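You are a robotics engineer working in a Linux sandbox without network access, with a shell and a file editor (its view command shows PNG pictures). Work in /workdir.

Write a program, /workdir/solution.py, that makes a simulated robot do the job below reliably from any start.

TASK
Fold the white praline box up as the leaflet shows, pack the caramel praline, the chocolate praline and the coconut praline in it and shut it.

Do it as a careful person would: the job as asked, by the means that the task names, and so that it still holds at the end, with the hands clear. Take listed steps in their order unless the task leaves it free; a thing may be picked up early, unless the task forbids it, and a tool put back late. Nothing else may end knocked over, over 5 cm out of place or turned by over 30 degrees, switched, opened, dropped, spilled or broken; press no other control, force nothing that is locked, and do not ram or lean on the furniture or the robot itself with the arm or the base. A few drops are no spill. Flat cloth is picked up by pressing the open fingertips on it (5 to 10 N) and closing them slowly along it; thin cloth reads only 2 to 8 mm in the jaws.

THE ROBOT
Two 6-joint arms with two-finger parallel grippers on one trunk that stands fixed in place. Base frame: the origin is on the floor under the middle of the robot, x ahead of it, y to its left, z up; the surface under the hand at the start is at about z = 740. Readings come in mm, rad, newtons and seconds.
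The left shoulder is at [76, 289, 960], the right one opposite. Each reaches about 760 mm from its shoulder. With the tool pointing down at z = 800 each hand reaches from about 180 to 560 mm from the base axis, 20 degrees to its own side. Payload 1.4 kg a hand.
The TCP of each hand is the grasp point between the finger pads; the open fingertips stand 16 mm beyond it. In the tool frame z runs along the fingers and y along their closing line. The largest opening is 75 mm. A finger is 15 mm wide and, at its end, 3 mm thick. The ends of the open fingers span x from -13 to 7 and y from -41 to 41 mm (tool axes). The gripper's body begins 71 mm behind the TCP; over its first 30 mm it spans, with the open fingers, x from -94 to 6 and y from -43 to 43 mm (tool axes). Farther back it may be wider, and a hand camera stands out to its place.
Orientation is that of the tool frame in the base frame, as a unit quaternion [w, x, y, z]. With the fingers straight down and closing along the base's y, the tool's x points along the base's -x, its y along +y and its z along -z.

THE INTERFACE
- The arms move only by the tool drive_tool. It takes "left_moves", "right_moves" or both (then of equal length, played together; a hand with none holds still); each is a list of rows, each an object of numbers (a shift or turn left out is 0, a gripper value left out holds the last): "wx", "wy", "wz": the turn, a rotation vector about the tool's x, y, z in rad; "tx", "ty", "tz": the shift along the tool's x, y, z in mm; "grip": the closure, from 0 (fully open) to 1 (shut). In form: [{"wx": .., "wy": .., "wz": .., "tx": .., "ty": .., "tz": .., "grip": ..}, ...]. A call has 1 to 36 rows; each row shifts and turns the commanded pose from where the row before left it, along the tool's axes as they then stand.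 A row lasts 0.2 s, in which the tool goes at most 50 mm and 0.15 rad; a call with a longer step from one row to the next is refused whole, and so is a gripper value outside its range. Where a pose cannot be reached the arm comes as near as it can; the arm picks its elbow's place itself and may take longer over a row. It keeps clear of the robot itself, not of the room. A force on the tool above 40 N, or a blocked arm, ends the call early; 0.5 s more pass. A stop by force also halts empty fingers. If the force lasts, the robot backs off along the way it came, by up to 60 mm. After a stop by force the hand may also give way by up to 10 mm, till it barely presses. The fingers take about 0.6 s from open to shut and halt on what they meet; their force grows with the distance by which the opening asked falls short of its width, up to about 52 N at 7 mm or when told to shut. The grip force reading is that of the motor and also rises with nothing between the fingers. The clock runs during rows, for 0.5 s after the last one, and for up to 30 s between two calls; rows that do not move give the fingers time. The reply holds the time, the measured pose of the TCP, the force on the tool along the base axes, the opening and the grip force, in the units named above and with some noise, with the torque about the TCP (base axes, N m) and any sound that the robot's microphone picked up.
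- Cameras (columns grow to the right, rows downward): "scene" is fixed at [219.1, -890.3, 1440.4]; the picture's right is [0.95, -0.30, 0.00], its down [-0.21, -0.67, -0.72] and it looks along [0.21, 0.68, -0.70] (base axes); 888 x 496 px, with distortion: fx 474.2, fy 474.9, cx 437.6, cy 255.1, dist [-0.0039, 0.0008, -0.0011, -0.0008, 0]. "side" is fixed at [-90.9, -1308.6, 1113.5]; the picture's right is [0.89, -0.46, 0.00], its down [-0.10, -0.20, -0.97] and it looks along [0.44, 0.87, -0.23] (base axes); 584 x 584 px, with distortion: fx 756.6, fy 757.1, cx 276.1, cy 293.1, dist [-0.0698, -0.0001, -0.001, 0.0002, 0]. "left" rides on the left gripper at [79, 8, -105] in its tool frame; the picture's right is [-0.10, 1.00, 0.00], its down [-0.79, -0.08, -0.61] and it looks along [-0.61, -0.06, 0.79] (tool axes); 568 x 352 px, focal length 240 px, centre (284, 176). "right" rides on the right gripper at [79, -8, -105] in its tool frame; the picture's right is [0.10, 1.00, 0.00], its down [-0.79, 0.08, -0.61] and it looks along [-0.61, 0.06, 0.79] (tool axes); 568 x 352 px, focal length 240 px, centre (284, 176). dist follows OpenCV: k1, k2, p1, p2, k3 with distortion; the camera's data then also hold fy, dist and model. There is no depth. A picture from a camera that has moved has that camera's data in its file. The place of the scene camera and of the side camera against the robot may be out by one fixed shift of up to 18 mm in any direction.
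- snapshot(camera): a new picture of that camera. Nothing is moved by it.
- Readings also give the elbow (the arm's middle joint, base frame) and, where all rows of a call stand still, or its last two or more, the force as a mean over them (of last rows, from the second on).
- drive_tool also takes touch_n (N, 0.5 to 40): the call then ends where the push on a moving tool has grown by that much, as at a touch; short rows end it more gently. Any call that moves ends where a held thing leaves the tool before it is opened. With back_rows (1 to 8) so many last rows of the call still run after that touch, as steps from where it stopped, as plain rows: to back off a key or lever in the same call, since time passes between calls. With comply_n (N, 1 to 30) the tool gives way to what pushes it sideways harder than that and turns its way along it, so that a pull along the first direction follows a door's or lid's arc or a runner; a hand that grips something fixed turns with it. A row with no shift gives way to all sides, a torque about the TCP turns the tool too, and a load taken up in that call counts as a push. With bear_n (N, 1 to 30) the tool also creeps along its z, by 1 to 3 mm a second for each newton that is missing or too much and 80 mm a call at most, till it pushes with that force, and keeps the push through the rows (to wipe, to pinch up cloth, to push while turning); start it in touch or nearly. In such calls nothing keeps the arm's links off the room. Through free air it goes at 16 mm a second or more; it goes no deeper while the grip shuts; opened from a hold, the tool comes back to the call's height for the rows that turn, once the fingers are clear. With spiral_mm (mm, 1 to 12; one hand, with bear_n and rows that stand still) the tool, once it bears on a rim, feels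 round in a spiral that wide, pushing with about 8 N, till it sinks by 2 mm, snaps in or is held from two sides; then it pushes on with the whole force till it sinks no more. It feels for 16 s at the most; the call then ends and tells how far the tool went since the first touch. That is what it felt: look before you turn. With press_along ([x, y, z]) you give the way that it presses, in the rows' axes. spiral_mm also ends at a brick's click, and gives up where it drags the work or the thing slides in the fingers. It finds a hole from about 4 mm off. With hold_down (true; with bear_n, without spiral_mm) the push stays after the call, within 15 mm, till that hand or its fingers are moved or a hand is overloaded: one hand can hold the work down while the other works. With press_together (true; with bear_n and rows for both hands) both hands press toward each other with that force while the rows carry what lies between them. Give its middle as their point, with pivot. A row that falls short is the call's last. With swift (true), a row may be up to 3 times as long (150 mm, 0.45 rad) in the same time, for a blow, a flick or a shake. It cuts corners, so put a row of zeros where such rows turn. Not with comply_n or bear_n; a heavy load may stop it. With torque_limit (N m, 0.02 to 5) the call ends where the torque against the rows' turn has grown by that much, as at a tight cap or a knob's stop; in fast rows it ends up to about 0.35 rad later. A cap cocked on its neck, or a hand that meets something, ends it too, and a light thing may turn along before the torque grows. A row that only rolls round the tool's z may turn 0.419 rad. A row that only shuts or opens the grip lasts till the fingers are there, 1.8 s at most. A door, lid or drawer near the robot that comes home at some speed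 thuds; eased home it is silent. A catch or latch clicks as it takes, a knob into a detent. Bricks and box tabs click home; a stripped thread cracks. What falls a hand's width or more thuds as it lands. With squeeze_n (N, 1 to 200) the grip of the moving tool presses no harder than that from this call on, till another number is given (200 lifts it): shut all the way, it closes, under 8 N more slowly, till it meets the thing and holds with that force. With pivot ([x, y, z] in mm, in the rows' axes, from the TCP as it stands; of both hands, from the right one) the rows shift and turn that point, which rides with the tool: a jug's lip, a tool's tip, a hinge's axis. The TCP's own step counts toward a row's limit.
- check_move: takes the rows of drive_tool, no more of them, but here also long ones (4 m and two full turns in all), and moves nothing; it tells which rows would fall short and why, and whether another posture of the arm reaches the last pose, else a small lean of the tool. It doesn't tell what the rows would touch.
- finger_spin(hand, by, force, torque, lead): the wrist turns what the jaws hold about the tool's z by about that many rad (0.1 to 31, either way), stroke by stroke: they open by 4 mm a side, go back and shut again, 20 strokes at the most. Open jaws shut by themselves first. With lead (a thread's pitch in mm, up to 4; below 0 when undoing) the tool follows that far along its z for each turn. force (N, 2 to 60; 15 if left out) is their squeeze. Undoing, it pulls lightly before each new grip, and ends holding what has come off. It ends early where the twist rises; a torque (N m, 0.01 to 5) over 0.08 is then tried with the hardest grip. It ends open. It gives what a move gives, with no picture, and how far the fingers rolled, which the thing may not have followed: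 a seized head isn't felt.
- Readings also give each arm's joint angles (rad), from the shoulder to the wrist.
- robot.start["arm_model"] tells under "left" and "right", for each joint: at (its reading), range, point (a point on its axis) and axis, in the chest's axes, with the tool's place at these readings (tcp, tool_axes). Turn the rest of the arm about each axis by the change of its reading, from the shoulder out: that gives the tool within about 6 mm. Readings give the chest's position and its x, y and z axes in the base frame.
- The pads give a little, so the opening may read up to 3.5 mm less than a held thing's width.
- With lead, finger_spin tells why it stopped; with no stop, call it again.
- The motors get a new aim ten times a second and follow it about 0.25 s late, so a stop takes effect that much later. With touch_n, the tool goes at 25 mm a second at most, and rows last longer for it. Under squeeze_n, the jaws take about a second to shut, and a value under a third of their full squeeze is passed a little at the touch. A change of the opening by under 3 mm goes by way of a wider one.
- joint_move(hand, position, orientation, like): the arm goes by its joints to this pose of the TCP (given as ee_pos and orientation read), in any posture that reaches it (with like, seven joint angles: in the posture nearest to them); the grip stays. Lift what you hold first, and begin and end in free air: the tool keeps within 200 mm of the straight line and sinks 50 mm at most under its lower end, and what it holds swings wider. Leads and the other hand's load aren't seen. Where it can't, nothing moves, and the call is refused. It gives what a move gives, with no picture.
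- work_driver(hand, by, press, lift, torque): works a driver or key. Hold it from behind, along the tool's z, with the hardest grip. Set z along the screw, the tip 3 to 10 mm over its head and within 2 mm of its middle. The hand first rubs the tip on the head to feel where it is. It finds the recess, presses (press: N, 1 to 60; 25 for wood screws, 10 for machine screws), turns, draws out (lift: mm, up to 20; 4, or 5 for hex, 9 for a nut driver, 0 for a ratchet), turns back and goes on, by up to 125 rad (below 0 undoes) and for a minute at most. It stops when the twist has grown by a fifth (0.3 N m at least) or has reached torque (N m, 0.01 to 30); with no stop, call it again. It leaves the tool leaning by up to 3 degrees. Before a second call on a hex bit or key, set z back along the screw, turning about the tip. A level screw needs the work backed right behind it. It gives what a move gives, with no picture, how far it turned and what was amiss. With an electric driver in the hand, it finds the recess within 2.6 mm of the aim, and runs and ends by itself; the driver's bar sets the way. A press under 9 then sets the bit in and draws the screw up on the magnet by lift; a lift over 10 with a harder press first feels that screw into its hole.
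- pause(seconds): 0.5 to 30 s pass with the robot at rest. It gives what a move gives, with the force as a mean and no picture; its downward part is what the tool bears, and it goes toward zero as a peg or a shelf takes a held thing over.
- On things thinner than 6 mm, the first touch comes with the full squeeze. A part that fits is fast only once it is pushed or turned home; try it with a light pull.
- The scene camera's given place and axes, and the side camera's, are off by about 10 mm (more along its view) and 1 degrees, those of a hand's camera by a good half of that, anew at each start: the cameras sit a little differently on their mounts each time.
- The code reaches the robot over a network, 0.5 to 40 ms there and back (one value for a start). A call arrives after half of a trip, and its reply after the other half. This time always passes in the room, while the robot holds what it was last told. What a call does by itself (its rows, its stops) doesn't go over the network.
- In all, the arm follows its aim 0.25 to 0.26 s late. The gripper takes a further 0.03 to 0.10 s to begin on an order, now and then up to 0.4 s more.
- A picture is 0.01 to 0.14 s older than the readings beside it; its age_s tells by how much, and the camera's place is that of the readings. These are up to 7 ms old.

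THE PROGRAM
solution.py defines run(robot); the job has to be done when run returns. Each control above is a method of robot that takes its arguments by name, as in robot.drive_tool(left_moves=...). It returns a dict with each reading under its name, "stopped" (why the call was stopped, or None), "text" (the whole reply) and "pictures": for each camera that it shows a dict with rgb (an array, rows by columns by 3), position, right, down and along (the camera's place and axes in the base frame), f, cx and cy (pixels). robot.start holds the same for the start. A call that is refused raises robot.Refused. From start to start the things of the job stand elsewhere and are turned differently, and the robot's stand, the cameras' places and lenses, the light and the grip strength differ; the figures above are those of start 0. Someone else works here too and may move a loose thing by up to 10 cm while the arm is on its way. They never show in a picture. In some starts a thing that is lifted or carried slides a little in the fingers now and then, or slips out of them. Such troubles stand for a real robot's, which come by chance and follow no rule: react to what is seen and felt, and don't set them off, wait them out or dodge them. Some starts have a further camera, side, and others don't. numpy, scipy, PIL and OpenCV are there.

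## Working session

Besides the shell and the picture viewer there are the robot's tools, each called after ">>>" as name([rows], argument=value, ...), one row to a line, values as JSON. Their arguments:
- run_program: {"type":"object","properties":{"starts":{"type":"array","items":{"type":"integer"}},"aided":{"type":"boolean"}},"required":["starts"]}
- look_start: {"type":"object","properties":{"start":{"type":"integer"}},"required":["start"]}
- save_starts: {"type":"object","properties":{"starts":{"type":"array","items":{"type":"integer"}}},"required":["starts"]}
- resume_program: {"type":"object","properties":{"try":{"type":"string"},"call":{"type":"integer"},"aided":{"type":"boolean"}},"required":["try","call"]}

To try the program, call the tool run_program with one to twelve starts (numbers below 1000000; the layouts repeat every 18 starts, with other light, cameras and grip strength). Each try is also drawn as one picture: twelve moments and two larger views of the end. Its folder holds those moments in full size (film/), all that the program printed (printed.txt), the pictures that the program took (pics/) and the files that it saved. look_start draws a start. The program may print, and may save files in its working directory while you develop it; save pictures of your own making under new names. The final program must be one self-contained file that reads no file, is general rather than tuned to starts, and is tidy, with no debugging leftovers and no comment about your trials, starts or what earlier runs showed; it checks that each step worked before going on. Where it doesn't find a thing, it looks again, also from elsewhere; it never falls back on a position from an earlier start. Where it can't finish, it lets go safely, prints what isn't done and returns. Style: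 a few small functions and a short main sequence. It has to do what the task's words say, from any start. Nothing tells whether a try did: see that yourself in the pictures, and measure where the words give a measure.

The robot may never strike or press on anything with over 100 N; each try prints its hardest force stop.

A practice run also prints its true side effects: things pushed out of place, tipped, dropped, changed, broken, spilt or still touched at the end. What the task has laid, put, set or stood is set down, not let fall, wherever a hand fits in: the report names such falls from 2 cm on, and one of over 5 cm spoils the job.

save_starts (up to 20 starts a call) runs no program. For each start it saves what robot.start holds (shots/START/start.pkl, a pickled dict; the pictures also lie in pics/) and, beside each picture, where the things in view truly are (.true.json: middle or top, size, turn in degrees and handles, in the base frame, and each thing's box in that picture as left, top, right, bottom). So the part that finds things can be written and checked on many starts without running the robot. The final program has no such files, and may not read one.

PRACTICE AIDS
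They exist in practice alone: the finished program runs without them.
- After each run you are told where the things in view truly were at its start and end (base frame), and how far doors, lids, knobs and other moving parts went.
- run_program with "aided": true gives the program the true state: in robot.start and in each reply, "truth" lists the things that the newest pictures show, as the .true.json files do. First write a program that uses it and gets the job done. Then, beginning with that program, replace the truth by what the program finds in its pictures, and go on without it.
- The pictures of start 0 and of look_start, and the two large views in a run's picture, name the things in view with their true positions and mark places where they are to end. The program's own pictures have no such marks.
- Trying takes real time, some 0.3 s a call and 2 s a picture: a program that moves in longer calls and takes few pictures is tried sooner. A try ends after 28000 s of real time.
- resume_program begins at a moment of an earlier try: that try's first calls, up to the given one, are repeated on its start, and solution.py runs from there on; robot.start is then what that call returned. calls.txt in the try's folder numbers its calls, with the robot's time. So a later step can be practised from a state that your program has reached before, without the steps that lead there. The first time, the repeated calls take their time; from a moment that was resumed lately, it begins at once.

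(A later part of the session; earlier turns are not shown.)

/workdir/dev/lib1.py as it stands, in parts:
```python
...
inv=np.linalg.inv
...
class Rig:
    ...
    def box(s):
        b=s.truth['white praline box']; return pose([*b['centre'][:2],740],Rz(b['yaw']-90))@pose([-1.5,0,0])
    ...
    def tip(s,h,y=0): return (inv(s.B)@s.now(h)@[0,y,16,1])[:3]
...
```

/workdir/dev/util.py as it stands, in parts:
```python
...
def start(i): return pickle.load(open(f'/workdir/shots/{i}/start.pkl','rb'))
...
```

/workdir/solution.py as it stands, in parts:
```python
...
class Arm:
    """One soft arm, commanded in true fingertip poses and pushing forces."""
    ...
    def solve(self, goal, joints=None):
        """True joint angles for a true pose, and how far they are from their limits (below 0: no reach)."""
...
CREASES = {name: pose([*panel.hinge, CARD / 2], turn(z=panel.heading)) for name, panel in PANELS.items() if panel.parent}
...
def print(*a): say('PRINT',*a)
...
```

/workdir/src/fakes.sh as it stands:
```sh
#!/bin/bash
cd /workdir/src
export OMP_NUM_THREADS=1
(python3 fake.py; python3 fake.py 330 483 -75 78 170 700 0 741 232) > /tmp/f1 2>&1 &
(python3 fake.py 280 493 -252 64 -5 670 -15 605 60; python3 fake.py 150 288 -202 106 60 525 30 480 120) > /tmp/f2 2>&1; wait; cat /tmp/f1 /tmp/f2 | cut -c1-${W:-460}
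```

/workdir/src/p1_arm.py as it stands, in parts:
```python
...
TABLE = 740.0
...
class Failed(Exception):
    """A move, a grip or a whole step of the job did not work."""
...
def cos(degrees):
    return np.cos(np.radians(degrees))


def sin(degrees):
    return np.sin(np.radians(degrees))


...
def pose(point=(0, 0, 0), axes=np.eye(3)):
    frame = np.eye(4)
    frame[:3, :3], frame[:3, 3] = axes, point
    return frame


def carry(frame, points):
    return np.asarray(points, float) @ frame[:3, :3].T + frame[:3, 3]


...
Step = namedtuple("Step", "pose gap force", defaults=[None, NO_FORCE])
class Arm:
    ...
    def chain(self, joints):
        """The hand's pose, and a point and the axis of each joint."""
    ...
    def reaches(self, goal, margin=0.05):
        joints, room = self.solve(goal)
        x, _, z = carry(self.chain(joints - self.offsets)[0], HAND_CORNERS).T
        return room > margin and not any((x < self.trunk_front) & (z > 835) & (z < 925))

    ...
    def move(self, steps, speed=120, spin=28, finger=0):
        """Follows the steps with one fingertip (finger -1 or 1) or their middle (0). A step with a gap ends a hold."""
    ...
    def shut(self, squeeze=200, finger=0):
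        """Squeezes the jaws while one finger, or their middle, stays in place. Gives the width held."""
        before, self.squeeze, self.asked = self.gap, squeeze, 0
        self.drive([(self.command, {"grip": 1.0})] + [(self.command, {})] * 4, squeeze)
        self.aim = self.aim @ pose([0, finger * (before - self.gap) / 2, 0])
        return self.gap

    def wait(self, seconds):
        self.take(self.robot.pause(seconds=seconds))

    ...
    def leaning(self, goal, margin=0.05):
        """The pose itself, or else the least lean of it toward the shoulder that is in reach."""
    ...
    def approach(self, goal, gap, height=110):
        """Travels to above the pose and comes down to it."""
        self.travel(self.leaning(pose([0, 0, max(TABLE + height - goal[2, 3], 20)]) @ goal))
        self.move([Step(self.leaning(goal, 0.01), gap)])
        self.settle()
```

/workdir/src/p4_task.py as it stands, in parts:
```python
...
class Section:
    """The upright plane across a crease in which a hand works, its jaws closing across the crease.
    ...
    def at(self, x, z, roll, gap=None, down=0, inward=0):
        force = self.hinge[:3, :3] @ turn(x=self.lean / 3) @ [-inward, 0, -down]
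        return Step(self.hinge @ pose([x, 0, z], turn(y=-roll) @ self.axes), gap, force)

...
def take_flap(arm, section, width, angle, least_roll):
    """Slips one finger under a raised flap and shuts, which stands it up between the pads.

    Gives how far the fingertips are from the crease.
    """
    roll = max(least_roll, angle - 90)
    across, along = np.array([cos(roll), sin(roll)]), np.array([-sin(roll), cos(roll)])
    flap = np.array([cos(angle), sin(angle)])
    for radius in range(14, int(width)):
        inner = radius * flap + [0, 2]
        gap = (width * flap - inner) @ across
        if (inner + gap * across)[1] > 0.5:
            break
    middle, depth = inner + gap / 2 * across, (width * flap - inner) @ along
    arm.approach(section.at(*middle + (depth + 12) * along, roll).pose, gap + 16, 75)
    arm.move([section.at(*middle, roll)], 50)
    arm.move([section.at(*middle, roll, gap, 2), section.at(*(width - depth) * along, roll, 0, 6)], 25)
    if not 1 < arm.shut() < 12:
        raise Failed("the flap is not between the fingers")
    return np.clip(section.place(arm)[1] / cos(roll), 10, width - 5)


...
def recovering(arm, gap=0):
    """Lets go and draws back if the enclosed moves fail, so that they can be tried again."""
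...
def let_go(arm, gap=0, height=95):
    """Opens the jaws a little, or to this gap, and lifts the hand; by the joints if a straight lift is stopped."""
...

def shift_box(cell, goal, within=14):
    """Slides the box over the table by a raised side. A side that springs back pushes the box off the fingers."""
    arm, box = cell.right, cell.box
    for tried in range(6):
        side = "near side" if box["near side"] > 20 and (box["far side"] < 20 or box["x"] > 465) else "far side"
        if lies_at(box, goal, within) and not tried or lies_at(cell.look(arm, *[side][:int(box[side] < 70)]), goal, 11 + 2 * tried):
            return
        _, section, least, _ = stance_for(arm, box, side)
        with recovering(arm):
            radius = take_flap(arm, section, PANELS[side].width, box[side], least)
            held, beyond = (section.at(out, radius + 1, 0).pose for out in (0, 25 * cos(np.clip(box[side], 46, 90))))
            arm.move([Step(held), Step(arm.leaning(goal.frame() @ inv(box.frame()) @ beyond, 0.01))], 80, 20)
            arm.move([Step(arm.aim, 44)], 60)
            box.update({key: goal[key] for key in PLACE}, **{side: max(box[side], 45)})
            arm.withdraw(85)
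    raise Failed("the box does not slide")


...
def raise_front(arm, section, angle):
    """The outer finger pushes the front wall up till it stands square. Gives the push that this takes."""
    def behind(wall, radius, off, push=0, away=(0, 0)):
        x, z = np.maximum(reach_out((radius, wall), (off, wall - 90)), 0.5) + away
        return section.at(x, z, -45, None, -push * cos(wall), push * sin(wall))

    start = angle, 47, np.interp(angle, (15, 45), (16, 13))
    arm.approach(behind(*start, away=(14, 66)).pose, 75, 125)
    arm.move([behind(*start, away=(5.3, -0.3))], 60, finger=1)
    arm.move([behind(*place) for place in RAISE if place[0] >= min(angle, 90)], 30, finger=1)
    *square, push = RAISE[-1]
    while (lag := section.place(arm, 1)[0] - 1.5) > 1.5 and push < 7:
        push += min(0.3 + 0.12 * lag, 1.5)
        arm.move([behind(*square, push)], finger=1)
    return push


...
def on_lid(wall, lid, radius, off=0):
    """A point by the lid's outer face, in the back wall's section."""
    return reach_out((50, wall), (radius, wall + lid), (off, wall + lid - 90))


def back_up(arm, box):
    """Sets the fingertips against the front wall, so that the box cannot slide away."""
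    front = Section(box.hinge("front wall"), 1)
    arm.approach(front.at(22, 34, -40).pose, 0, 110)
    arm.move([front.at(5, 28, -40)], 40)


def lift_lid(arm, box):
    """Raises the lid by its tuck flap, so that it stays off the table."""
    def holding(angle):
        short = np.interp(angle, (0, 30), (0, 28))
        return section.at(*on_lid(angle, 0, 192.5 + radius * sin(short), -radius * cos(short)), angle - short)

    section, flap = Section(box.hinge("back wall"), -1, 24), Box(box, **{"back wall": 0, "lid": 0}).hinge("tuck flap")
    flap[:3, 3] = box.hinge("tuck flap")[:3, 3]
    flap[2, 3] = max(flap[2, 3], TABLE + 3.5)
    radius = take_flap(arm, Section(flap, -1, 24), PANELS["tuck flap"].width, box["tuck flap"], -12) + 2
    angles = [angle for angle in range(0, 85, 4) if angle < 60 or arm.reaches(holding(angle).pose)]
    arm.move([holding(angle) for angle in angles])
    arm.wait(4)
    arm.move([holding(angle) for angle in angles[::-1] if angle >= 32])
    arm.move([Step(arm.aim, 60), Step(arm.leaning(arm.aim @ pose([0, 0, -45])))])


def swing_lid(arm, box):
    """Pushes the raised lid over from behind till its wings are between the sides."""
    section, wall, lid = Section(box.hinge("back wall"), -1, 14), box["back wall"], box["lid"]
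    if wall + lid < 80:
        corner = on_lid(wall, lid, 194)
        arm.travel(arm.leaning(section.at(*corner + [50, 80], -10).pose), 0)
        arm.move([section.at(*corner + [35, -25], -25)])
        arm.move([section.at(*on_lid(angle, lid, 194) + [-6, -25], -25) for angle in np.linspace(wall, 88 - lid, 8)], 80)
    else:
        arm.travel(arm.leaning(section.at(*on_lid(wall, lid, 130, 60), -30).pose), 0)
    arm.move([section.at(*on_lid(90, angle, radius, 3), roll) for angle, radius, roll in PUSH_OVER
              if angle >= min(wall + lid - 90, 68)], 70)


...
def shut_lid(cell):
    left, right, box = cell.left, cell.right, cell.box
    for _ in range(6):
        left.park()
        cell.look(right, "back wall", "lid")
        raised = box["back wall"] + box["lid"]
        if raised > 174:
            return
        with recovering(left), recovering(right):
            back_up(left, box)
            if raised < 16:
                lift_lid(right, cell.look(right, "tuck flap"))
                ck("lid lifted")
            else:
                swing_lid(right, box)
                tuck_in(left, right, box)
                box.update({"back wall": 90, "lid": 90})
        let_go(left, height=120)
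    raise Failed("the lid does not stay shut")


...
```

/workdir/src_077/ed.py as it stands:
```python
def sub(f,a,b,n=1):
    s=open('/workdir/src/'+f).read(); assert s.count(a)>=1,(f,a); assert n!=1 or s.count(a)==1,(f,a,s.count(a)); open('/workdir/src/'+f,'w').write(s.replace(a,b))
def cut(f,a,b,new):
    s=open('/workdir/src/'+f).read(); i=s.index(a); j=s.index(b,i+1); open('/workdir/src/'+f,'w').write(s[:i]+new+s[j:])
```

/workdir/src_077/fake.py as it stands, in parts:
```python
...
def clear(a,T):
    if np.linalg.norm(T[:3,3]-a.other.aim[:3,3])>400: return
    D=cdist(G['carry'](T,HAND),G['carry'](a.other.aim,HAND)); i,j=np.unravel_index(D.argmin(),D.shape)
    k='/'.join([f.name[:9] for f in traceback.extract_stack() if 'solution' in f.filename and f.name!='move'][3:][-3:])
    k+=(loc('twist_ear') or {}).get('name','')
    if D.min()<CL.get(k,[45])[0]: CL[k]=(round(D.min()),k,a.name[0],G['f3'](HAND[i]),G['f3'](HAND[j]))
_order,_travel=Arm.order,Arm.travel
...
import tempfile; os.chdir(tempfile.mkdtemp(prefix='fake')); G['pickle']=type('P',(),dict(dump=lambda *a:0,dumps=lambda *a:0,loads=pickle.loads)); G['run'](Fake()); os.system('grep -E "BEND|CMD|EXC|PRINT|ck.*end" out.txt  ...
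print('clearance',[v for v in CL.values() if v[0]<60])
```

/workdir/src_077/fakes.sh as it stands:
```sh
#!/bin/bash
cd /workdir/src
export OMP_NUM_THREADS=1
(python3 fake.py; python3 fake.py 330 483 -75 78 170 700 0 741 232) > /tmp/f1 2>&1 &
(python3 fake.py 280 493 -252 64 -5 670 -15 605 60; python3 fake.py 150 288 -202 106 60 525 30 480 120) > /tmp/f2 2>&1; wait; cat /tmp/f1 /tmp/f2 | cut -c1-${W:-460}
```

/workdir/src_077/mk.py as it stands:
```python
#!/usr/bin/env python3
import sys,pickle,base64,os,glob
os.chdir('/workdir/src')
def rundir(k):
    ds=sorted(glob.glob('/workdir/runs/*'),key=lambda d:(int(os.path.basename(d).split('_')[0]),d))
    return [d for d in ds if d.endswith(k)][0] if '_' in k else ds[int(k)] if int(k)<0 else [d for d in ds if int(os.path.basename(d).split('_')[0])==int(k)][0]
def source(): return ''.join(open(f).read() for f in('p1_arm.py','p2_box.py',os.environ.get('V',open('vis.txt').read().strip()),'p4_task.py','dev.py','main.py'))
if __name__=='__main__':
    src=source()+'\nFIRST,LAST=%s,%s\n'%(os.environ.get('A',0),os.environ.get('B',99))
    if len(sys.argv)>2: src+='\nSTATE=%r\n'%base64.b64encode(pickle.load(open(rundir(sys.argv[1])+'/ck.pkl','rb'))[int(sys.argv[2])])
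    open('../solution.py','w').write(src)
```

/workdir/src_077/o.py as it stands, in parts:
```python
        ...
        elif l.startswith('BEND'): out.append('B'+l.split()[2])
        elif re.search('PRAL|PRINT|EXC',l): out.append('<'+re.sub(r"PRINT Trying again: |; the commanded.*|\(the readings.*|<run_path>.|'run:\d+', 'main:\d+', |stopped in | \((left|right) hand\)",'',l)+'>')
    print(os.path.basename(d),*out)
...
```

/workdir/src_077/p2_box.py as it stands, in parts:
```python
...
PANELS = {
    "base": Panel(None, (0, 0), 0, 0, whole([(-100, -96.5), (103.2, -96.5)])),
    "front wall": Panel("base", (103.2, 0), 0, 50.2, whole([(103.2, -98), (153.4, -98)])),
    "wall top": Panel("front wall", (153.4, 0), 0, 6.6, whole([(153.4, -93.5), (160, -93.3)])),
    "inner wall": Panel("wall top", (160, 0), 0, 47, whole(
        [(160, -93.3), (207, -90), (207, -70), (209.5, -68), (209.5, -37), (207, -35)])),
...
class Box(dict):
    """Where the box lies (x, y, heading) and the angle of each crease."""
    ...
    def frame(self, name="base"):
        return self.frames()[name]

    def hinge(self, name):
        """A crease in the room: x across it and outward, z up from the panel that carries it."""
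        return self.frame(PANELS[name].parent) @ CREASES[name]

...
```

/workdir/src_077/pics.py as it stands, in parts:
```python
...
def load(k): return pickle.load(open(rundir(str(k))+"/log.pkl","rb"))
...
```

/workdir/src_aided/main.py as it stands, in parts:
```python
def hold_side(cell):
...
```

```bash
cd /workdir/src; export OMP_NUM_THREADS=1; python3 - <<'E'
from ed import *
f='p4_task.py'
sub(f,'roll).pose, gap + 16, 75)','roll).pose, max(gap + 16, 32), 75)')
sub(f,'arm.move([behind(*start, away=(5.3, -0.3))], 60, finger=1)','arm.move([behind(*start, away=(5.3, 0))], 35, finger=1)')
sub(f,'''            arm.move([Step(held), Step(arm.leaning(goal.frame() @ inv(box.frame()) @ beyond, 0.01))], 80, 20)
''','''            arm.move([Step(held)] + [Step(arm.leaning(place.frame() @ inv(box.frame()) @ beyond, 0.01))
                                     for place in way_round(box, goal)], 80, 20)
''')
sub(f,'def shift_box(','''def way_round(box, goal):
    """The places on the box's way. It draws back to turn, so that its corners swing clear of what lies ahead."""
    swing = abs(goal["heading"] - box["heading"])
    back = goal["y"] - swing
    return Box(box, y=np.clip(back, box["y"] - 1.4 * swing, box["y"])), Box(goal, y=back), goal


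def shift_box(''')
cut(f,'def lift_lid','def swing_lid','''def hold_side(arm, box):
    """Grips the near side and bears down on it, so that the box cannot tip."""
    side = Section(box.hinge("near side"), 1, 22)
    arm.approach(side.at(0, 66, 0).pose, 32, 110)
    arm.move([side.at(0, 28, 0), side.at(0, 28, 0, 3)], 50)
    if not 1 < arm.shut() < 8:
        raise Failed("the near side is not between the fingers")
    arm.move([side.at(0, 28, 0, down=5)])


def lift_lid(arm, box):
    """Raises the lid by its tuck flap, so that it stays off the table. Pulled taut, it folds at the back wall's foot."""
    def holding(angle, pull=1.5):
        short = np.interp(angle, (0, 30), (0, 28))
        x, z = on_lid(angle, 0, 192.5 + radius * sin(short), -radius * cos(short))
        return section.at(x, z, angle - short, None, -pull * sin(angle), -pull * cos(angle))

    section, flap = Section(box.hinge("back wall"), -1, 24), box.hinge("back wall")
    flap[:3, 3] = np.maximum(box.hinge("tuck flap")[:3, 3], [-np.inf, -np.inf, TABLE + 3.5])
    slope = min(box["back wall"] + box["lid"] + box["tuck flap"], 90)
    radius = take_flap(arm, Section(flap, -1, 24), PANELS["tuck flap"].width, slope, -12) + 2
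    angles = [angle for angle in range(0, 77, 4) if angle < 60 or arm.reaches(holding(angle).pose)]
    arm.move([holding(angle) for angle in angles])
    arm.wait(4)
    arm.move([holding(angle, 0) for angle in angles[::-1] if angle >= 32])
    arm.move([Step(arm.aim, 60), Step(arm.leaning(arm.aim @ pose([0, 0, -45])))])
    box.update({"back wall": 27, "lid": 0})


''')
sub(f,'''        raised = box["back wall"] + box["lid"]
        if raised > 174:
            return
        with recovering(left), recovering(right):
            back_up(left, box)
            if raised < 16:
''','''        if box["back wall"] + box["lid"] > 174:
            return
        with recovering(left, 30), recovering(right, 30):
            if box["back wall"] < 13:
                hold_side(left, box)
''')
sub(f,'''                swing_lid(right, box)
''','''                back_up(left, box)
                swing_lid(right, box)
''')
sub(f,'let_go(left, height=120)','let_go(left, 30, 120)')
E
./mk.py; W=1900 ./fakes.sh | sed -E "s/\([0-9]+, '(press_hom|held_down|twist_ear)[^)]*\),? ?//g"
```

```text
BEND 11 48;BEND 12 48;BEND 10 48;BEND 18 45;BEND 11 7;PRINT Trying again: the left hand cannot reach [ 304. -130.  850.];EXC Failed: the lid does not stay shut ['run:1416', 'main:1425', 'shut_lid:1327'];== ck 607 end t=961 cpu 11;clearance []
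BEND 11 48;BEND 10 39;BEND 10 48;BEND 17 39;BEND 10 7;PRINT Trying again: the left hand cannot reach [ 314. -130.  850.];EXC Failed: the lid does not stay shut ['run:1416', 'main:1425', 'shut_lid:1327'];== ck 676 end t=1057 cpu 22;clearance []
BEND 11 48;BEND 12 48;BEND 10 48;BEND 17 45;BEND 10 7;PRINT Trying again: the left hand cannot reach [ 304. -140.  850.];EXC Failed: the lid does not stay shut ['run:1416', 'main:1425', 'shut_lid:1327'];== ck 622 end t=975 cpu 14;clearance []
BEND 10 48;BEND 19 48;BEND 10 48;BEND 17 48;BEND 12 7;PRINT Trying again: the left hand cannot reach [ 294. -130.  850.];EXC Failed: the lid does not stay shut ['run:1416', 'main:1425', 'shut_lid:1327'];== ck 637 end t=994 cpu 10;clearance []
```

```bash
cd /workdir/src; export OMP_NUM_THREADS=1; cat > /tmp/t.py <<'E'
import pickle,numpy as np
G={}; exec(open('/workdir/solution.py').read(),G); globals().update({k:v for k,v in G.items() if k!='print'})
class R: start=pickle.load(open('/workdir/shots/13/start.pkl','rb'))
a=Arm(R,'left'); box=Box(dict.fromkeys(CREASES,0.),x=400,y=-130,heading=90)
print(np.degrees(a.limits).round().tolist())
for o in(1,-1):
  for l in(22,):
    for z in(28,110):
        P=Section(box.hinge('near side'),o,l).at(0,z,0).pose; q,m=a.solve(P); print(o,l,z,np.degrees(q).round(),round(m,2),P[:3,0].round(2),P[:3,2].round(2))
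E
python3 /tmp/t.py
```

```text
[[-148.0, 173.0], [-88.0, 118.0], [2.0, 175.0], [-88.0, 88.0], [2.0, 178.0], [-118.0, 118.0]]
1 22 28 [ 53.  41. 105.  17.  77. 145.] -0.47 [-0.   -0.93  0.37] [-0.   -0.37 -0.93]
1 22 110 [ 53.  31. 100.  32.  77. 145.] -0.47 [-0.   -0.93  0.37] [-0.   -0.37 -0.93]
-1 22 28 [ 59.  49.  80.  32.  79. -29.] 0.98 [ 0.    0.93 -0.37] [-0.   -0.37 -0.93]
-1 22 110 [ 59.  43.  72.  46.  79. -29.] 0.73 [ 0.    0.93 -0.37] [-0.   -0.37 -0.93]
```

```bash
cd /workdir/src; export OMP_NUM_THREADS=1; python3 - <<'E'
from ed import *
sub('p4_task.py','Section(box.hinge("near side"), 1, 22)','Section(box.hinge("near side"), -1, 26)')
sub('fake.py',"CL.get(k,[45])","CL.get(k,[100 if 'lift_lid' in k else 45])")
sub('fake.py',"if v[0]<60","if v[0]<160")
E
./mk.py; W=1900 ./fakes.sh | sed -E "s/\([0-9]+, '(press_hom|held_down|twist_ear)[^)]*\),? ?//g"
```

```text
BEND 11 48;BEND 12 48;BEND 10 48;BEND 18 45;BEND 11 7;== ck 617 end t=1016 cpu 11;clearance [(62, 'lift_lid', 'r', '-26,31,-210', '-75,19,-270')]
BEND 11 48;BEND 10 39;BEND 10 48;BEND 17 39;BEND 10 7;== ck 686 end t=1111 cpu 23;clearance [(62, 'lift_lid', 'r', '-26,31,-210', '-75,19,-270')]
BEND 11 48;BEND 12 48;BEND 10 48;BEND 17 45;BEND 10 7;== ck 632 end t=1030 cpu 14;clearance [(62, 'lift_lid', 'r', '-26,31,-210', '-75,19,-270')]
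BEND 10 48;BEND 19 48;BEND 10 48;BEND 17 48;BEND 12 7;== ck 647 end t=1049 cpu 11;clearance [(62, 'lift_lid', 'r', '-26,31,-210', '-75,19,-270')]
```

```bash
cd /workdir/src; export OMP_NUM_THREADS=1; cat >> /tmp/t.py <<'E'
from scipy.spatial.distance import cdist
r=Arm(R,'right')
def skel(a,P):
    q,m=a.solve(P); h,p,_=a.chain(q); pts=[*p[1:],carry(h,[-44,0,-120])]
    return np.vstack([np.linspace(u,v,12) for u,v in zip(pts,pts[1:])]),p
for along,l in((0,26),(-20,28),(-30,30)):
  for ang in(68,72,76):
    L,pl=skel(a,Section(box.hinge('near side')@pose([0,along,0]),-1,l).at(0,28,0).pose)
    Rr,pr=skel(r,Section(box.hinge('back wall'),-1,24).at(*on_lid(ang,0,198,-11),ang-28).pose)
    D=cdist(L,Rr); i,j=np.unravel_index(D.argmin(),D.shape); print(along,l,ang,D.min().round(),i/12,j/12)
print(pl.round(),pr.round())
E
python3 /tmp/t.py | tail -21
```

```text
-1 22 110 [ 59.  43.  72.  46.  79. -29.] 0.73 [ 0.    0.93 -0.37] [-0.   -0.37 -0.93]
0 26 68 166.0 2.9166666666666665 4.25
0 26 72 152.0 2.9166666666666665 4.416666666666667
0 26 76 138.0 2.6666666666666665 3.9166666666666665
-20 28 68 183.0 2.9166666666666665 3.9166666666666665
-20 28 72 167.0 2.9166666666666665 3.9166666666666665
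-20 28 76 151.0 2.9166666666666665 3.9166666666666665
-30 30 68 196.0 2.9166666666666665 3.9166666666666665
-30 30 72 178.0 2.9166666666666665 3.9166666666666665
-30 30 76 161.0 2.9166666666666665 3.9166666666666665
[[  60.  300.  919.]
 [  71.  284.  960.]
 [ 168.  146. 1164.]
 [ 285.  -21. 1016.]
 [ 324.  -76.  966.]
 [ 304.  -65.  919.]] [[  60. -300.  919.]
 [  78. -291.  960.]
 [ 138. -260. 1215.]
 [ 361. -145. 1182.]
 [ 401. -124. 1111.]
 [ 380. -166. 1087.]]
```

```bash
cd /workdir/src; export OMP_NUM_THREADS=1; python3 - <<'E'
from ed import *
sub('p4_task.py','Section(box.hinge("near side"), -1, 26)','Section(box.hinge("near side") @ pose([0, -12, 0]), -1, 27)')
sub('o.py',"elif re.search('PRAL|PRINT|EXC',l)","elif ' PRAL' in l: out.append('P'+''.join(x[1] for x in re.findall('car|cho|coc',l)))\n        elif re.search('PRINT|EXC',l)")
sub('o.py',"""r"PRINT Trying again: |""","""r"PRINT Trying again: |the force on the tool passed its limit at |""")
E
./mk.py; python3 fake.py | cut -c1-120; cp -r /workdir/src /workdir/src_079
```

```text
BEND 11 48;BEND 12 48;BEND 10 48;BEND 18 45;BEND 11 7;== ck 617 end t=1016 cpu 12;clearance [(8, 'twist_earfar front ear
```

>>> run_program(starts=[4,9,10,11], aided=true)

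```text
start 4: the program ran to its end; ended at 1280 s after 801 calls; force stops 1, the hardest at 40 N; side effects: treat box on the floor; picture: runs/079_start4/film.png
truly, at the start (base frame, mm): white praline box middle [483.0, -75.0, 741.0], turned 168.0 degrees; caramel praline middle [741.0, 232.0, 758.0], turned -86.0 degrees; white praline box inside top [483.0, -76.0, 743.0], turned 168.0 degrees; chocolate praline middle [662.0, 227.0, 758.0], turned -46.0 degrees; coconut praline middle [582.0, 222.0, 758.0], turned -6.0 degrees; white praline box right side middle [364.0, -49.0, 741.0], turned to 0.0 degrees (shut 90.0, open 0.0); white praline box right back ear middle [338.0, -172.0, 741.0], turned to 0.0 degrees (shut 90.0, open 0.0); white praline box right front ear middle [391.0, 76.0, 741.0], turned to -0.0 degrees (shut 90.0, open 0.0); white praline box inner wall middle [522.0, 104.0, 741.0], turned to 0.0 degrees (shut 90.0, open 0.0); white praline box wall top middle [516.0, 77.0, 741.0], turned to -0.0 degrees (shut 90.0, open 0.0); white praline box back wall middle [456.0, -198.0, 741.0], turned to -0.0 degrees (shut 90.0, open 0.0); white praline box front wall middle [510.0, 49.0, 741.0], turned to -0.0 degrees (shut 90.0, open 0.0); white praline box right lid wing middle [321.0, -297.0, 741.0], turned to 0.0 degrees (shut 90.0, open 0.0); white praline box lid middle [431.0, -317.0, 741.0], turned to -0.0 degrees (shut 90.0, open 0.0); praline board middle [662.0, 227.0, 745.0], turned 94.0 degrees; white praline box left side middle [602.0, -100.0, 741.0], turned to 0.0 degrees (shut 90.0, open 0.0)
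truly, at the end (base frame, mm): white praline box middle [282.0, -430.0, 113.0], turned -11.0 degrees; caramel praline middle [741.0, 232.0, 758.0], turned -86.0 degrees; white praline box inside top [281.0, -432.0, 113.0], turned -11.0 degrees; chocolate praline middle [662.0, 227.0, 758.0], turned -46.0 degrees; coconut praline middle [582.0, 222.0, 758.0], turned -6.0 degrees; praline board middle [662.0, 227.0, 745.0], turned 94.0 degrees; red napkin middle [751.0, 410.0, 753.0], its own corners [[819.0, 394.0, 741.0], [826.0, 475.0, 751.0], [649.0, 389.0, 741.0], [758.0, 311.0, 742.0]], 35% lying open
truly, parts that move: white praline box right side turns from 90 (shut) to 0 (open) degrees: 0 at the start, 0 to 133.5 on the way, 88.7 at the end; white praline box right back ear turns from 90 (shut) to 0 (open) degrees: 0 at the start, 0 to 149.6 on the way, 86.3 at the end; white praline box right front ear turns from 90 (shut) to 0 (open) degrees: -0 at the start, -1.4 to 149 on the way, 89.6 at the end; white praline box inner wall turns from 90 (shut) to 0 (open) degrees: 0 at the start, 0 to 133.4 on the way, 98.3 at the end; white praline box wall top turns from 90 (shut) to 0 (open) degrees: -0 at the start, -0.7 to 83.6 on the way, 80.7 at the end; white praline box back wall turns from 90 (shut) to 0 (open) degrees: -0 at the start, -2.4 to 0.2 on the way, -0 at the end; white praline box front wall turns from 90 (shut) to 0 (open) degrees: -0 at the start, -1.8 to 91.8 on the way, 89.5 at the end; white praline box right lid wing turns from 90 (shut) to 0 (open) degrees: 0 at the start, -0.3 to 8.7 on the way, 8.6 at the end

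start 9: the program ran to its end; ended at 1343 s after 773 calls; force stops 2, the hardest at 40 N; side effects: none; picture: runs/079_start9/film.png
truly, at the start (base frame, mm): white praline box middle [430.0, -209.0, 741.0], turned -152.0 degrees; caramel praline middle [390.0, 89.0, 758.0], turned 90.0 degrees; white praline box inside top [431.0, -210.0, 743.0], turned -152.0 degrees; chocolate praline middle [470.0, 90.0, 758.0], turned 130.0 degrees; coconut praline middle [550.0, 90.0, 758.0], turned 170.0 degrees; white praline box right side middle [322.0, -266.0, 741.0], turned to 0.0 degrees (shut 90.0, open 0.0); white praline box right front ear middle [263.0, -153.0, 741.0], turned to -0.0 degrees (shut 90.0, open 0.0); white praline box front wall middle [370.0, -97.0, 741.0], turned to -0.0 degrees (shut 90.0, open 0.0); white praline box wall top middle [357.0, -72.0, 741.0], turned to -0.0 degrees (shut 90.0, open 0.0); praline board middle [470.0, 90.0, 745.0], turned -90.0 degrees; white praline box inner wall middle [344.0, -47.0, 741.0], turned to 0.0 degrees (shut 90.0, open 0.0); white praline box right back ear middle [382.0, -377.0, 741.0], turned to 0.0 degrees (shut 90.0, open 0.0); white praline box back wall middle [490.0, -320.0, 741.0], turned to -0.0 degrees (shut 90.0, open 0.0); white praline box left side middle [537.0, -151.0, 741.0], turned to 0.0 degrees (shut 90.0, open 0.0); white praline box left front ear middle [477.0, -39.0, 741.0], turned to -0.0 degrees (shut 90.0, open 0.0); white praline box left back ear middle [596.0, -263.0, 741.0], turned to 0.0 degrees (shut 90.0, open 0.0)
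truly, at the end (base frame, mm): white praline box middle [404.0, -109.0, 741.0], turned -178.0 degrees; caramel praline middle [373.0, -148.0, 751.0], turned 69.0 degrees; white praline box inside top [404.0, -111.0, 743.0], turned -178.0 degrees; chocolate praline middle [439.0, -74.0, 751.0], turned 112.0 degrees; coconut praline middle [367.0, -68.0, 751.0], turned 159.0 degrees; white praline box right back ear middle [339.0, -210.0, 766.0], turned to 89.5 degrees (shut 90.0, open 0.0); white praline box back wall middle [408.0, -212.0, 767.0], turned to 87.6 degrees (shut 90.0, open 0.0); white praline box left back ear middle [476.0, -205.0, 767.0], turned to 89.4 degrees (shut 90.0, open 0.0); praline board middle [470.0, 90.0, 745.0], turned -90.0 degrees; red napkin middle [651.0, 309.0, 753.0], its own corners [[719.0, 293.0, 741.0], [726.0, 374.0, 751.0], [550.0, 289.0, 741.0], [658.0, 210.0, 742.0]], 35% lying open; white praline box lid middle [404.0, -116.0, 788.0], turned to 94.4 degrees (shut 90.0, open 0.0); white praline box right lid wing middle [312.0, -117.0, 768.0], turned to 88.4 degrees (shut 90.0, open 0.0); white praline box right side middle [308.0, -113.0, 767.0], turned to 90.2 degrees (shut 90.0, open 0.0); white praline box wall top middle [400.0, -11.0, 792.0], turned to 77.1 degrees (shut 90.0, open 0.0); white praline box front wall middle [400.0, -7.0, 767.0], turned to 89.6 degrees (shut 90.0, open 0.0); white praline box right front ear middle [333.0, -13.0, 766.0], turned to 89.6 degrees (shut 90.0, open 0.0)
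truly, parts that move: white praline box right side turns from 90 (shut) to 0 (open) degrees: 0 at the start, 0 to 138.8 on the way, 90.2 at the end; white praline box right front ear turns from 90 (shut) to 0 (open) degrees: -0 at the start, -6.5 to 149.3 on the way, 89.6 at the end; white praline box front wall turns from 90 (shut) to 0 (open) degrees: -0 at the start, -1.3 to 91 on the way, 89.6 at the end; white praline box wall top turns from 90 (shut) to 0 (open) degrees: -0 at the start, -0.7 to 81.9 on the way, 77.1 at the end; white praline box inner wall turns from 90 (shut) to 0 (open) degrees: 0 at the start, 0 to 133.1 on the way, 102 at the end; white praline box right back ear turns from 90 (shut) to 0 (open) degrees: 0 at the start, -6.7 to 150.1 on the way, 89.5 at the end; white praline box back wall turns from 90 (shut) to 0 (open) degrees: -0 at the start, -3.5 to 90.5 on the way, 87.6 at the end; white praline box left side turns from 90 (shut) to 0 (open) degrees: 0 at the start, 0 to 137.7 on the way, 89.6 at the end

start 10: the program ran to its end; ended at 1231 s after 720 calls; force stops 2, the hardest at 40 N; side effects: none; picture: runs/079_start10/film.png
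truly, at the start (base frame, mm): white praline box middle [467.0, -289.0, 741.0], turned -170.0 degrees; caramel praline middle [446.0, 72.0, 758.0], turned 82.0 degrees; white praline box inside top [467.0, -290.0, 743.0], turned -170.0 degrees; chocolate praline middle [526.0, 61.0, 758.0], turned 122.0 degrees; coconut praline middle [605.0, 49.0, 758.0], turned 162.0 degrees; white praline box right side middle [347.0, -309.0, 741.0], turned to 0.0 degrees (shut 90.0, open 0.0); white praline box right front ear middle [326.0, -183.0, 741.0], turned to -0.0 degrees (shut 90.0, open 0.0); white praline box front wall middle [446.0, -164.0, 741.0], turned to -0.0 degrees (shut 90.0, open 0.0); white praline box wall top middle [441.0, -136.0, 741.0], turned to -0.0 degrees (shut 90.0, open 0.0); white praline box right back ear middle [368.0, -433.0, 741.0], turned to 0.0 degrees (shut 90.0, open 0.0); white praline box inner wall middle [436.0, -108.0, 741.0], turned to 0.0 degrees (shut 90.0, open 0.0); white praline box back wall middle [488.0, -414.0, 741.0], turned to -0.0 degrees (shut 90.0, open 0.0); white praline box left side middle [587.0, -268.0, 741.0], turned to 0.0 degrees (shut 90.0, open 0.0); white praline box left front ear middle [565.0, -143.0, 741.0], turned to -0.0 degrees (shut 90.0, open 0.0); white praline box right lid wing middle [398.0, -555.0, 741.0], turned to 0.0 degrees (shut 90.0, open 0.0); white praline box left back ear middle [608.0, -393.0, 741.0], turned to 0.0 degrees (shut 90.0, open 0.0)
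truly, at the end (base frame, mm): white praline box middle [411.0, -119.0, 741.0], turned 179.0 degrees; caramel praline middle [377.0, -156.0, 751.0], turned 56.0 degrees; white praline box inside top [411.0, -121.0, 743.0], turned 179.0 degrees; chocolate praline middle [442.0, -83.0, 751.0], turned 103.0 degrees; coconut praline middle [374.0, -77.0, 751.0], turned 149.0 degrees; white praline box right back ear middle [341.0, -216.0, 767.0], turned to 89.4 degrees (shut 90.0, open 0.0); white praline box back wall middle [409.0, -222.0, 767.0], turned to 87.6 degrees (shut 90.0, open 0.0); white praline box left back ear middle [478.0, -218.0, 767.0], turned to 89.7 degrees (shut 90.0, open 0.0); white praline box lid middle [411.0, -126.0, 788.0], turned to 94.3 degrees (shut 90.0, open 0.0); white praline box right lid wing middle [320.0, -122.0, 768.0], turned to 94.6 degrees (shut 90.0, open 0.0); white praline box right side middle [314.0, -118.0, 767.0], turned to 89.6 degrees (shut 90.0, open 0.0); praline board middle [526.0, 61.0, 745.0], turned -98.0 degrees; white praline box wall top middle [412.0, -20.0, 792.0], turned to 79.0 degrees (shut 90.0, open 0.0); white praline box right front ear middle [345.0, -20.0, 767.0], turned to 89.6 degrees (shut 90.0, open 0.0); white praline box front wall middle [412.0, -17.0, 767.0], turned to 89.6 degrees (shut 90.0, open 0.0); white praline box left lid wing middle [503.0, -125.0, 768.0], turned to 90.3 degrees (shut 90.0, open 0.0)
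truly, parts that move: white praline box right side turns from 90 (shut) to 0 (open) degrees: 0 at the start, 0 to 138.1 on the way, 89.6 at the end; white praline box right front ear turns from 90 (shut) to 0 (open) degrees: -0 at the start, -5.1 to 149.6 on the way, 89.6 at the end; white praline box front wall turns from 90 (shut) to 0 (open) degrees: -0 at the start, -1.6 to 91 on the way, 89.6 at the end; white praline box wall top turns from 90 (shut) to 0 (open) degrees: -0 at the start, -2.1 to 82.2 on the way, 79 at the end; white praline box right back ear turns from 90 (shut) to 0 (open) degrees: 0 at the start, -5.3 to 149.7 on the way, 89.4 at the end; white praline box inner wall turns from 90 (shut) to 0 (open) degrees: 0 at the start, -0.1 to 134 on the way, 100.3 at the end; white praline box back wall turns from 90 (shut) to 0 (open) degrees: -0 at the start, -2.7 to 90.5 on the way, 87.6 at the end; white praline box left side turns from 90 (shut) to 0 (open) degrees: 0 at the start, 0 to 137.7 on the way, 89.6 at the end

start 11: the program ran to its end; ended at 1531 s after 875 calls; force stops 2, the hardest at 40 N; side effects: none; picture: runs/079_start11/film.png
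truly, at the start (base frame, mm): white praline box middle [497.0, -98.0, 741.0], turned 177.0 degrees; caramel praline middle [500.0, 341.0, 758.0], turned 11.0 degrees; white praline box inside top [497.0, -100.0, 743.0], turned 177.0 degrees; chocolate praline middle [516.0, 262.0, 758.0], turned 51.0 degrees; coconut praline middle [531.0, 184.0, 758.0], turned 91.0 degrees; white praline box right side middle [376.0, -90.0, 741.0], turned to 0.0 degrees (shut 90.0, open 0.0); white praline box right front ear middle [384.0, 37.0, 741.0], turned to -0.0 degrees (shut 90.0, open 0.0); white praline box right back ear middle [368.0, -217.0, 741.0], turned to 0.0 degrees (shut 90.0, open 0.0); white praline box front wall middle [505.0, 29.0, 741.0], turned to -0.0 degrees (shut 90.0, open 0.0); white praline box back wall middle [490.0, -224.0, 741.0], turned to -0.0 degrees (shut 90.0, open 0.0); white praline box wall top middle [507.0, 57.0, 741.0], turned to -0.0 degrees (shut 90.0, open 0.0); white praline box inner wall middle [508.0, 85.0, 741.0], turned to 0.0 degrees (shut 90.0, open 0.0); white praline box right lid wing middle [370.0, -342.0, 741.0], turned to 0.0 degrees (shut 90.0, open 0.0); white praline box left side middle [619.0, -105.0, 741.0], turned to 0.0 degrees (shut 90.0, open 0.0); white praline box lid middle [482.0, -346.0, 741.0], turned to 0.0 degrees (shut 90.0, open 0.0); white praline box left front ear middle [626.0, 22.0, 741.0], turned to -0.0 degrees (shut 90.0, open 0.0)
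truly, at the end (base frame, mm): white praline box middle [409.0, -126.0, 741.0], turned -180.0 degrees; caramel praline middle [373.0, -161.0, 751.0], turned -94.0 degrees; white praline box inside top [409.0, -127.0, 743.0], turned -180.0 degrees; chocolate praline middle [441.0, -87.0, 751.0], turned 41.0 degrees; coconut praline middle [368.0, -81.0, 751.0], turned 68.0 degrees; praline board middle [515.0, 263.0, 745.0], turned -169.0 degrees; white praline box right back ear middle [341.0, -225.0, 767.0], turned to 89.4 degrees (shut 90.0, open 0.0); white praline box back wall middle [409.0, -228.0, 767.0], turned to 87.6 degrees (shut 90.0, open 0.0); white praline box left back ear middle [478.0, -224.0, 767.0], turned to 89.5 degrees (shut 90.0, open 0.0); white praline box lid middle [409.0, -133.0, 788.0], turned to 94.4 degrees (shut 90.0, open 0.0); white praline box right lid wing middle [317.0, -131.0, 768.0], turned to 90.6 degrees (shut 90.0, open 0.0); white praline box right side middle [312.0, -126.0, 767.0], turned to 89.8 degrees (shut 90.0, open 0.0); white praline box wall top middle [408.0, -27.0, 792.0], turned to 78.4 degrees (shut 90.0, open 0.0); white praline box right front ear middle [341.0, -28.0, 767.0], turned to 89.6 degrees (shut 90.0, open 0.0); white praline box front wall middle [408.0, -24.0, 767.0], turned to 89.7 degrees (shut 90.0, open 0.0); white praline box left lid wing middle [501.0, -129.0, 768.0], turned to 87.9 degrees (shut 90.0, open 0.0)
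truly, parts that move: white praline box right side turns from 90 (shut) to 0 (open) degrees: 0 at the start, 0 to 131 on the way, 89.8 at the end; white praline box right front ear turns from 90 (shut) to 0 (open) degrees: -0 at the start, -0.9 to 149.3 on the way, 89.6 at the end; white praline box right back ear turns from 90 (shut) to 0 (open) degrees: 0 at the start, -0.3 to 149.9 on the way, 89.4 at the end; white praline box front wall turns from 90 (shut) to 0 (open) degrees: -0 at the start, -1.6 to 92.9 on the way, 89.7 at the end; white praline box back wall turns from 90 (shut) to 0 (open) degrees: -0 at the start, -3 to 90.5 on the way, 87.6 at the end; white praline box wall top turns from 90 (shut) to 0 (open) degrees: -0 at the start, -2 to 81 on the way, 78.4 at the end; white praline box inner wall turns from 90 (shut) to 0 (open) degrees: 0 at the start, 0 to 128.9 on the way, 102 at the end; white praline box right lid wing turns from 90 (shut) to 0 (open) degrees: 0 at the start, 0 to 153.7 on the way, 90.6 at the end
```

```bash
cd /workdir/src; ./o.py 4
```

```text
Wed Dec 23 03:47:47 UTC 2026
079_start10 [31 stage 0 t=24] 34:NS0 46:NS22 58:NS35 >390,-215 61:NS35 <the right arm: row 3: 40 N > 71:NS38 83:NS44 [106 calibrated t=145] 109:('far side',) NONE 112:FS0 124:FS21 <PRINT BADLOOK False 8,6,0> 137:FS36 <the right arm: row 4: 40 N > 146:FS36 B48 159:FS79 [159 far side t=244] >390,-215 162 174 177:NS43 B48 190:NS79 [190 stage 1 t=287] >390,-215 193:FF-1 214:FF88 217:FB-1 238:FB87 241:NF-0 262:NF88 265:NB-1 286:NB89 [286 stage 2 t=448] 289:IW0 301:IW8 313:IW19 327:IW36 B48 340:IW77 >385,-175 [340 inner wall creased t=557] 343 355 362:FW4(0) 374:FW15 [397 rolled t=655] 417:FW88 [417 stage 3 t=682] >400,-130 420 432:sh0.74 435:FG0 447:FG15 459:FG33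 B48 472:FG80 483:FG94 [483 far wing t=803] >400,-130 486:NW0 498:NW10 510:NW29 B48 523:NW79 534:NW86 545:NW87 556:NW94 [556 near wing t=962] >400,-130 559:TF0 571:TF18 584:TF36 B7 597:TF53 [597 stage 4 t=1039] 602:sh0.67 Pah Pa Pah 623:sh0.75 Poh Poh Poh 644 Po Po Paoh [662 stage 5 t=1117] 666:BW1 LID0 674:TF52 [683 lid lifted t=1157] 690:BW24 LID0 [704 tucked t=1197] 717:BW88 LID94 [717 stage 6 t=1219] [720 end t=1231]
079_start11 [31 stage 0 t=24] 34:NS0 46:NS11 58:NS25 >395,-200 61:NS25 73:NS46 [96 calibrated t=134] 99:FS0 111:FS0(5) 123:FS26 B48 136:FS81 [136 far side t=217] >440,-200 139 151 154:NS44 B39 167:NS76 [167 stage 1 t=260] >417,-200 170:FF-1 191:FF88 194:FB-1 215:FB89 218:NF-0 239:NF88 242:NB0 263:NB89 [263 stage 2 t=421] 266:IW5(0) <the right arm: row 12: 40 N > 275:IW3 287:IW8 299:IW21 311:IW37 B48 324:IW72 >412,-130 [324 inner wall creased t=530] 327 339 346:FW0 358:FW17 [383 rolled t=636] <the right arm: row 10: the arm was blocked> 398:FW36(53) sh0.72 401:FW0(53) sh0.67 404:FW40(53) sh0.64 <PRINT BADLOOK False 2,1,0> 411:FW54 [435 rolled t=782] <the right arm: row 10: the arm was blocked> 450:FW4(54) sh0.55 453:FW44(54) sh0.68 456:FW47(54) sh0.63 463:FW55 sh0.78 [475 rolled t=853] <the right arm: row 10: the arm was blocked> 490:FW4(54) sh0.64 493:FW0(54) sh0.65 <PRINT BADLOOK False -3,1,0> 496:sh0.79 508:sh0.76 515:FW53 sh0.77 [527 rolled t=941] 545:FW86(90) [545 stage 3 t=964] >400,-130 548:sh0.73 560 563:FG0 575:FG1 <the right arm: row 11: 40 N > 584:FG2 596:FG25 <the flap's edge is not held> 607:FG27 B48 620:FG80 631:FG92 [631 far wing t=1122] >437,-130 634 646:sh0.77 649:NW0 661:NW7 673:NW25 B39 686:NW71 sh0.72 697:NW90 [697 near wing t=1244] >412,-130 700:sh0.75 712:sh0.79 715:TF3 727:TF14 739:TF35 B7 752:TF54 [752 stage 4 t=1335] 757:sh0.69 Paoh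 Pah Pa 778:sh0.66 Poh Ph Poh 799:sh0.68 Po Po Paoh [817 stage 5 t=1420] 821:BW1 LID0 829:TF52 [838 lid lifted t=1460] 845:BW24 LID0 [859 tucked t=1499] 872:BW88 LID94 [872 stage 6 t=1521] [875 end t=1530]
079_start4 [31 stage 0 t=24] 34:NS2 46:NS19 58:NS31 >395,-200 61:NS31 73:NS45 [96 calibrated t=130] 99:FS0 111:FS25 B48 124:FS80 [124 far side t=184] >430,-200 127 139 142:NS44 B42 155:NS77 [155 stage 1 t=228] >405,-200 158 170 173:FF-1 194:FF88 197:FB-0 218:FB80 221:NF-0 242:NF103(87) 245:NF88 248:NB0 269:NB90 [269 stage 2 t=417] 272:IW2 284:IW17 296:IW28 <the right arm: row 4: 40 N > 306:IW29 B48 319:IW77 >400,-130 [319 inner wall creased t=505] 322 334 341:FW3 353:FW16 [374 rolled t=596] <the right arm: row 10: the arm was blocked> 389:FW40(52) sh0.56 392:FW0(52) sh0.51 395:FW46(52) sh0.62 402:FW55 sh0.76 [414 rolled t=670] <the right arm: row 10: the arm was blocked> 429:FW5(52) sh0.54 432:FW0(52) sh0.62 <PRINT BADLOOK False -1,1,1> 439:FW51 [449 rolled t=739] <the left arm: row 1: the arm was blocked> 465:FW0(52) sh0.59 468:FW0(52) sh0.62 <PRINT BADLOOK False 0,0,0> 471 483:sh0.79 490:FW50 [502 rolled t=828] 522:FW88 [522 stage 3 t=856] >400,-130 525:FG2 537:FG5 549:FG27 B48 562:FG82 573:FG94 [573 far wing t=963] >425,-130 576 588:sh0.72 591:NW0 603:NW8 sh0.75 <the flap's edge is not held> 614:('near wing',) NONE 617:('near wing',) NONE 620:('near wing',) NONE 623:('near wing',) NONE 626:('near wing',) NONE 629:('near wing',) NONE <PRINT BADLOOK True 137,301,-170> 632:() NONE 635:() NONE 638:() NONE 641:() NONE 644:() NONE 647:() NONE <PRINT BADLOOK True 0,0,0> <the right arm: out of reach> 654:() NONE 657:() NONE 660:() NONE 663:() NONE 666:() NONE 669:() NONE <PRINT BADLOOK True 0,0,0> <the right arm: out of reach> 676:() NONE 679:() NONE 682:() NONE 685:() NONE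 688:() NONE 691:() NONE <PRINT BADLOOK True 0,0,0> <the right arm: out of reach> 698:() NONE 701:() NONE 704:() NONE 707:() NONE 710:() NONE 713:() NONE <PRINT BADLOOK True 0,0,0> <the right arm: out of reach> 720:() NONE 723:() NONE 726:() NONE 729:() NONE 732:() NONE 735:() NONE <PRINT BADLOOK True 0,0,0> <the right arm: out of reach> 742:() NONE 745:() NONE 748:() NONE 751:() NONE 754:() NONE 757:() NONE <PRINT BADLOOK True 0,0,0> <the right arm: out of reach> <EXC the box does not slide ['main:1425', 'fold_lid_flaps:1146', 'fold_flap:919', 'angles_below:913', 'shift_box:956']> <PRINT BADLOOK True 0,0,0> Paoh <the left hand cannot reach [ 326. -407.  747.]> <PRINT BADLOOK True 0,0,0> Paoh <the left hand cannot reach [ 326. -407.  747.]> <PRINT BADLOOK True 0,0,0> Paoh <the left hand cannot reach [ 326. -407.  747.]> <PRINT BADLOOK True 0,0,0> Paoh <the left hand cannot reach [ 326. -407.  747.]> <PRINT BADLOOK True 0,0,0> Paoh <the left hand cannot reach [ 326. -407.  747.]> <PRINT BADLOOK True 0,0,0> Paoh <the left hand cannot reach [ 326. -407.  747.]> Paho <EXC Failed: the caramel praline is not in the box ['pack:1217']> [801 end t=1280]
079_start9 [31 stage 0 t=24] 34:NS0 46:NS0 58:NS23 >395,-200 61:NS23 <the right arm: row 4: 40 N > 70:NS23 82:NS47 [105 calibrated t=141] 108:FS0 120:FS2(6) 132:FS29 135:FS26 B48 148:FS80 [148 far side t=226] >400,-200 151:NS46 B48 164:NS81 [164 stage 1 t=252] >400,-200 167:FF-1 188:FF88 191:FB-1 212:FB88 215:NF-1 236:NF88 239:NB-1 260:NB89 [260 stage 2 t=415] 263:IW3 275:IW3 287:IW16 299:IW29 B48 312:IW77 >400,-155 [312 inner wall creased t=516] 315 327 334:FW4(0) 346:FW14 [365 rolled t=604] 389:FW88 [389 stage 3 t=637] >400,-130 392:sh0.72 404:sh0.63 407:FG0 419:FG20 431:FG39 B48 444:FG80 455:FG94 [455 far wing t=760] >400,-130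 458:NW0 470:NW0 482:NW8 494:NW28 B48 507:NW79 <the right arm: row 25: 40 N > 518:NW79 529:NW87 540:NW87 551:NW87 562:NW87 573:NW87 584:NW87 595:NW89 [595 near wing t=1060] >400,-130 598:sh0.75 610:sh0.60 613:TF0 625:TF2(11) sh0.71 637:TF27 sh0.77 B7 650:TF52 [650 stage 4 t=1146] 655:sh0.73 Paoh Pa Paoh 676:sh0.64 Poh Poha Poh 697:sh0.71 Po Po Paoh [715 stage 5 t=1228] 719:BW1 LID0 727:TF49(54) sh0.71 [736 lid lifted t=1268] 743:BW23 LID1 [757 tucked t=1308] 770:BW88 LID95 sh0.78 [770 stage 6 t=1331] [773 end t=1342]
```

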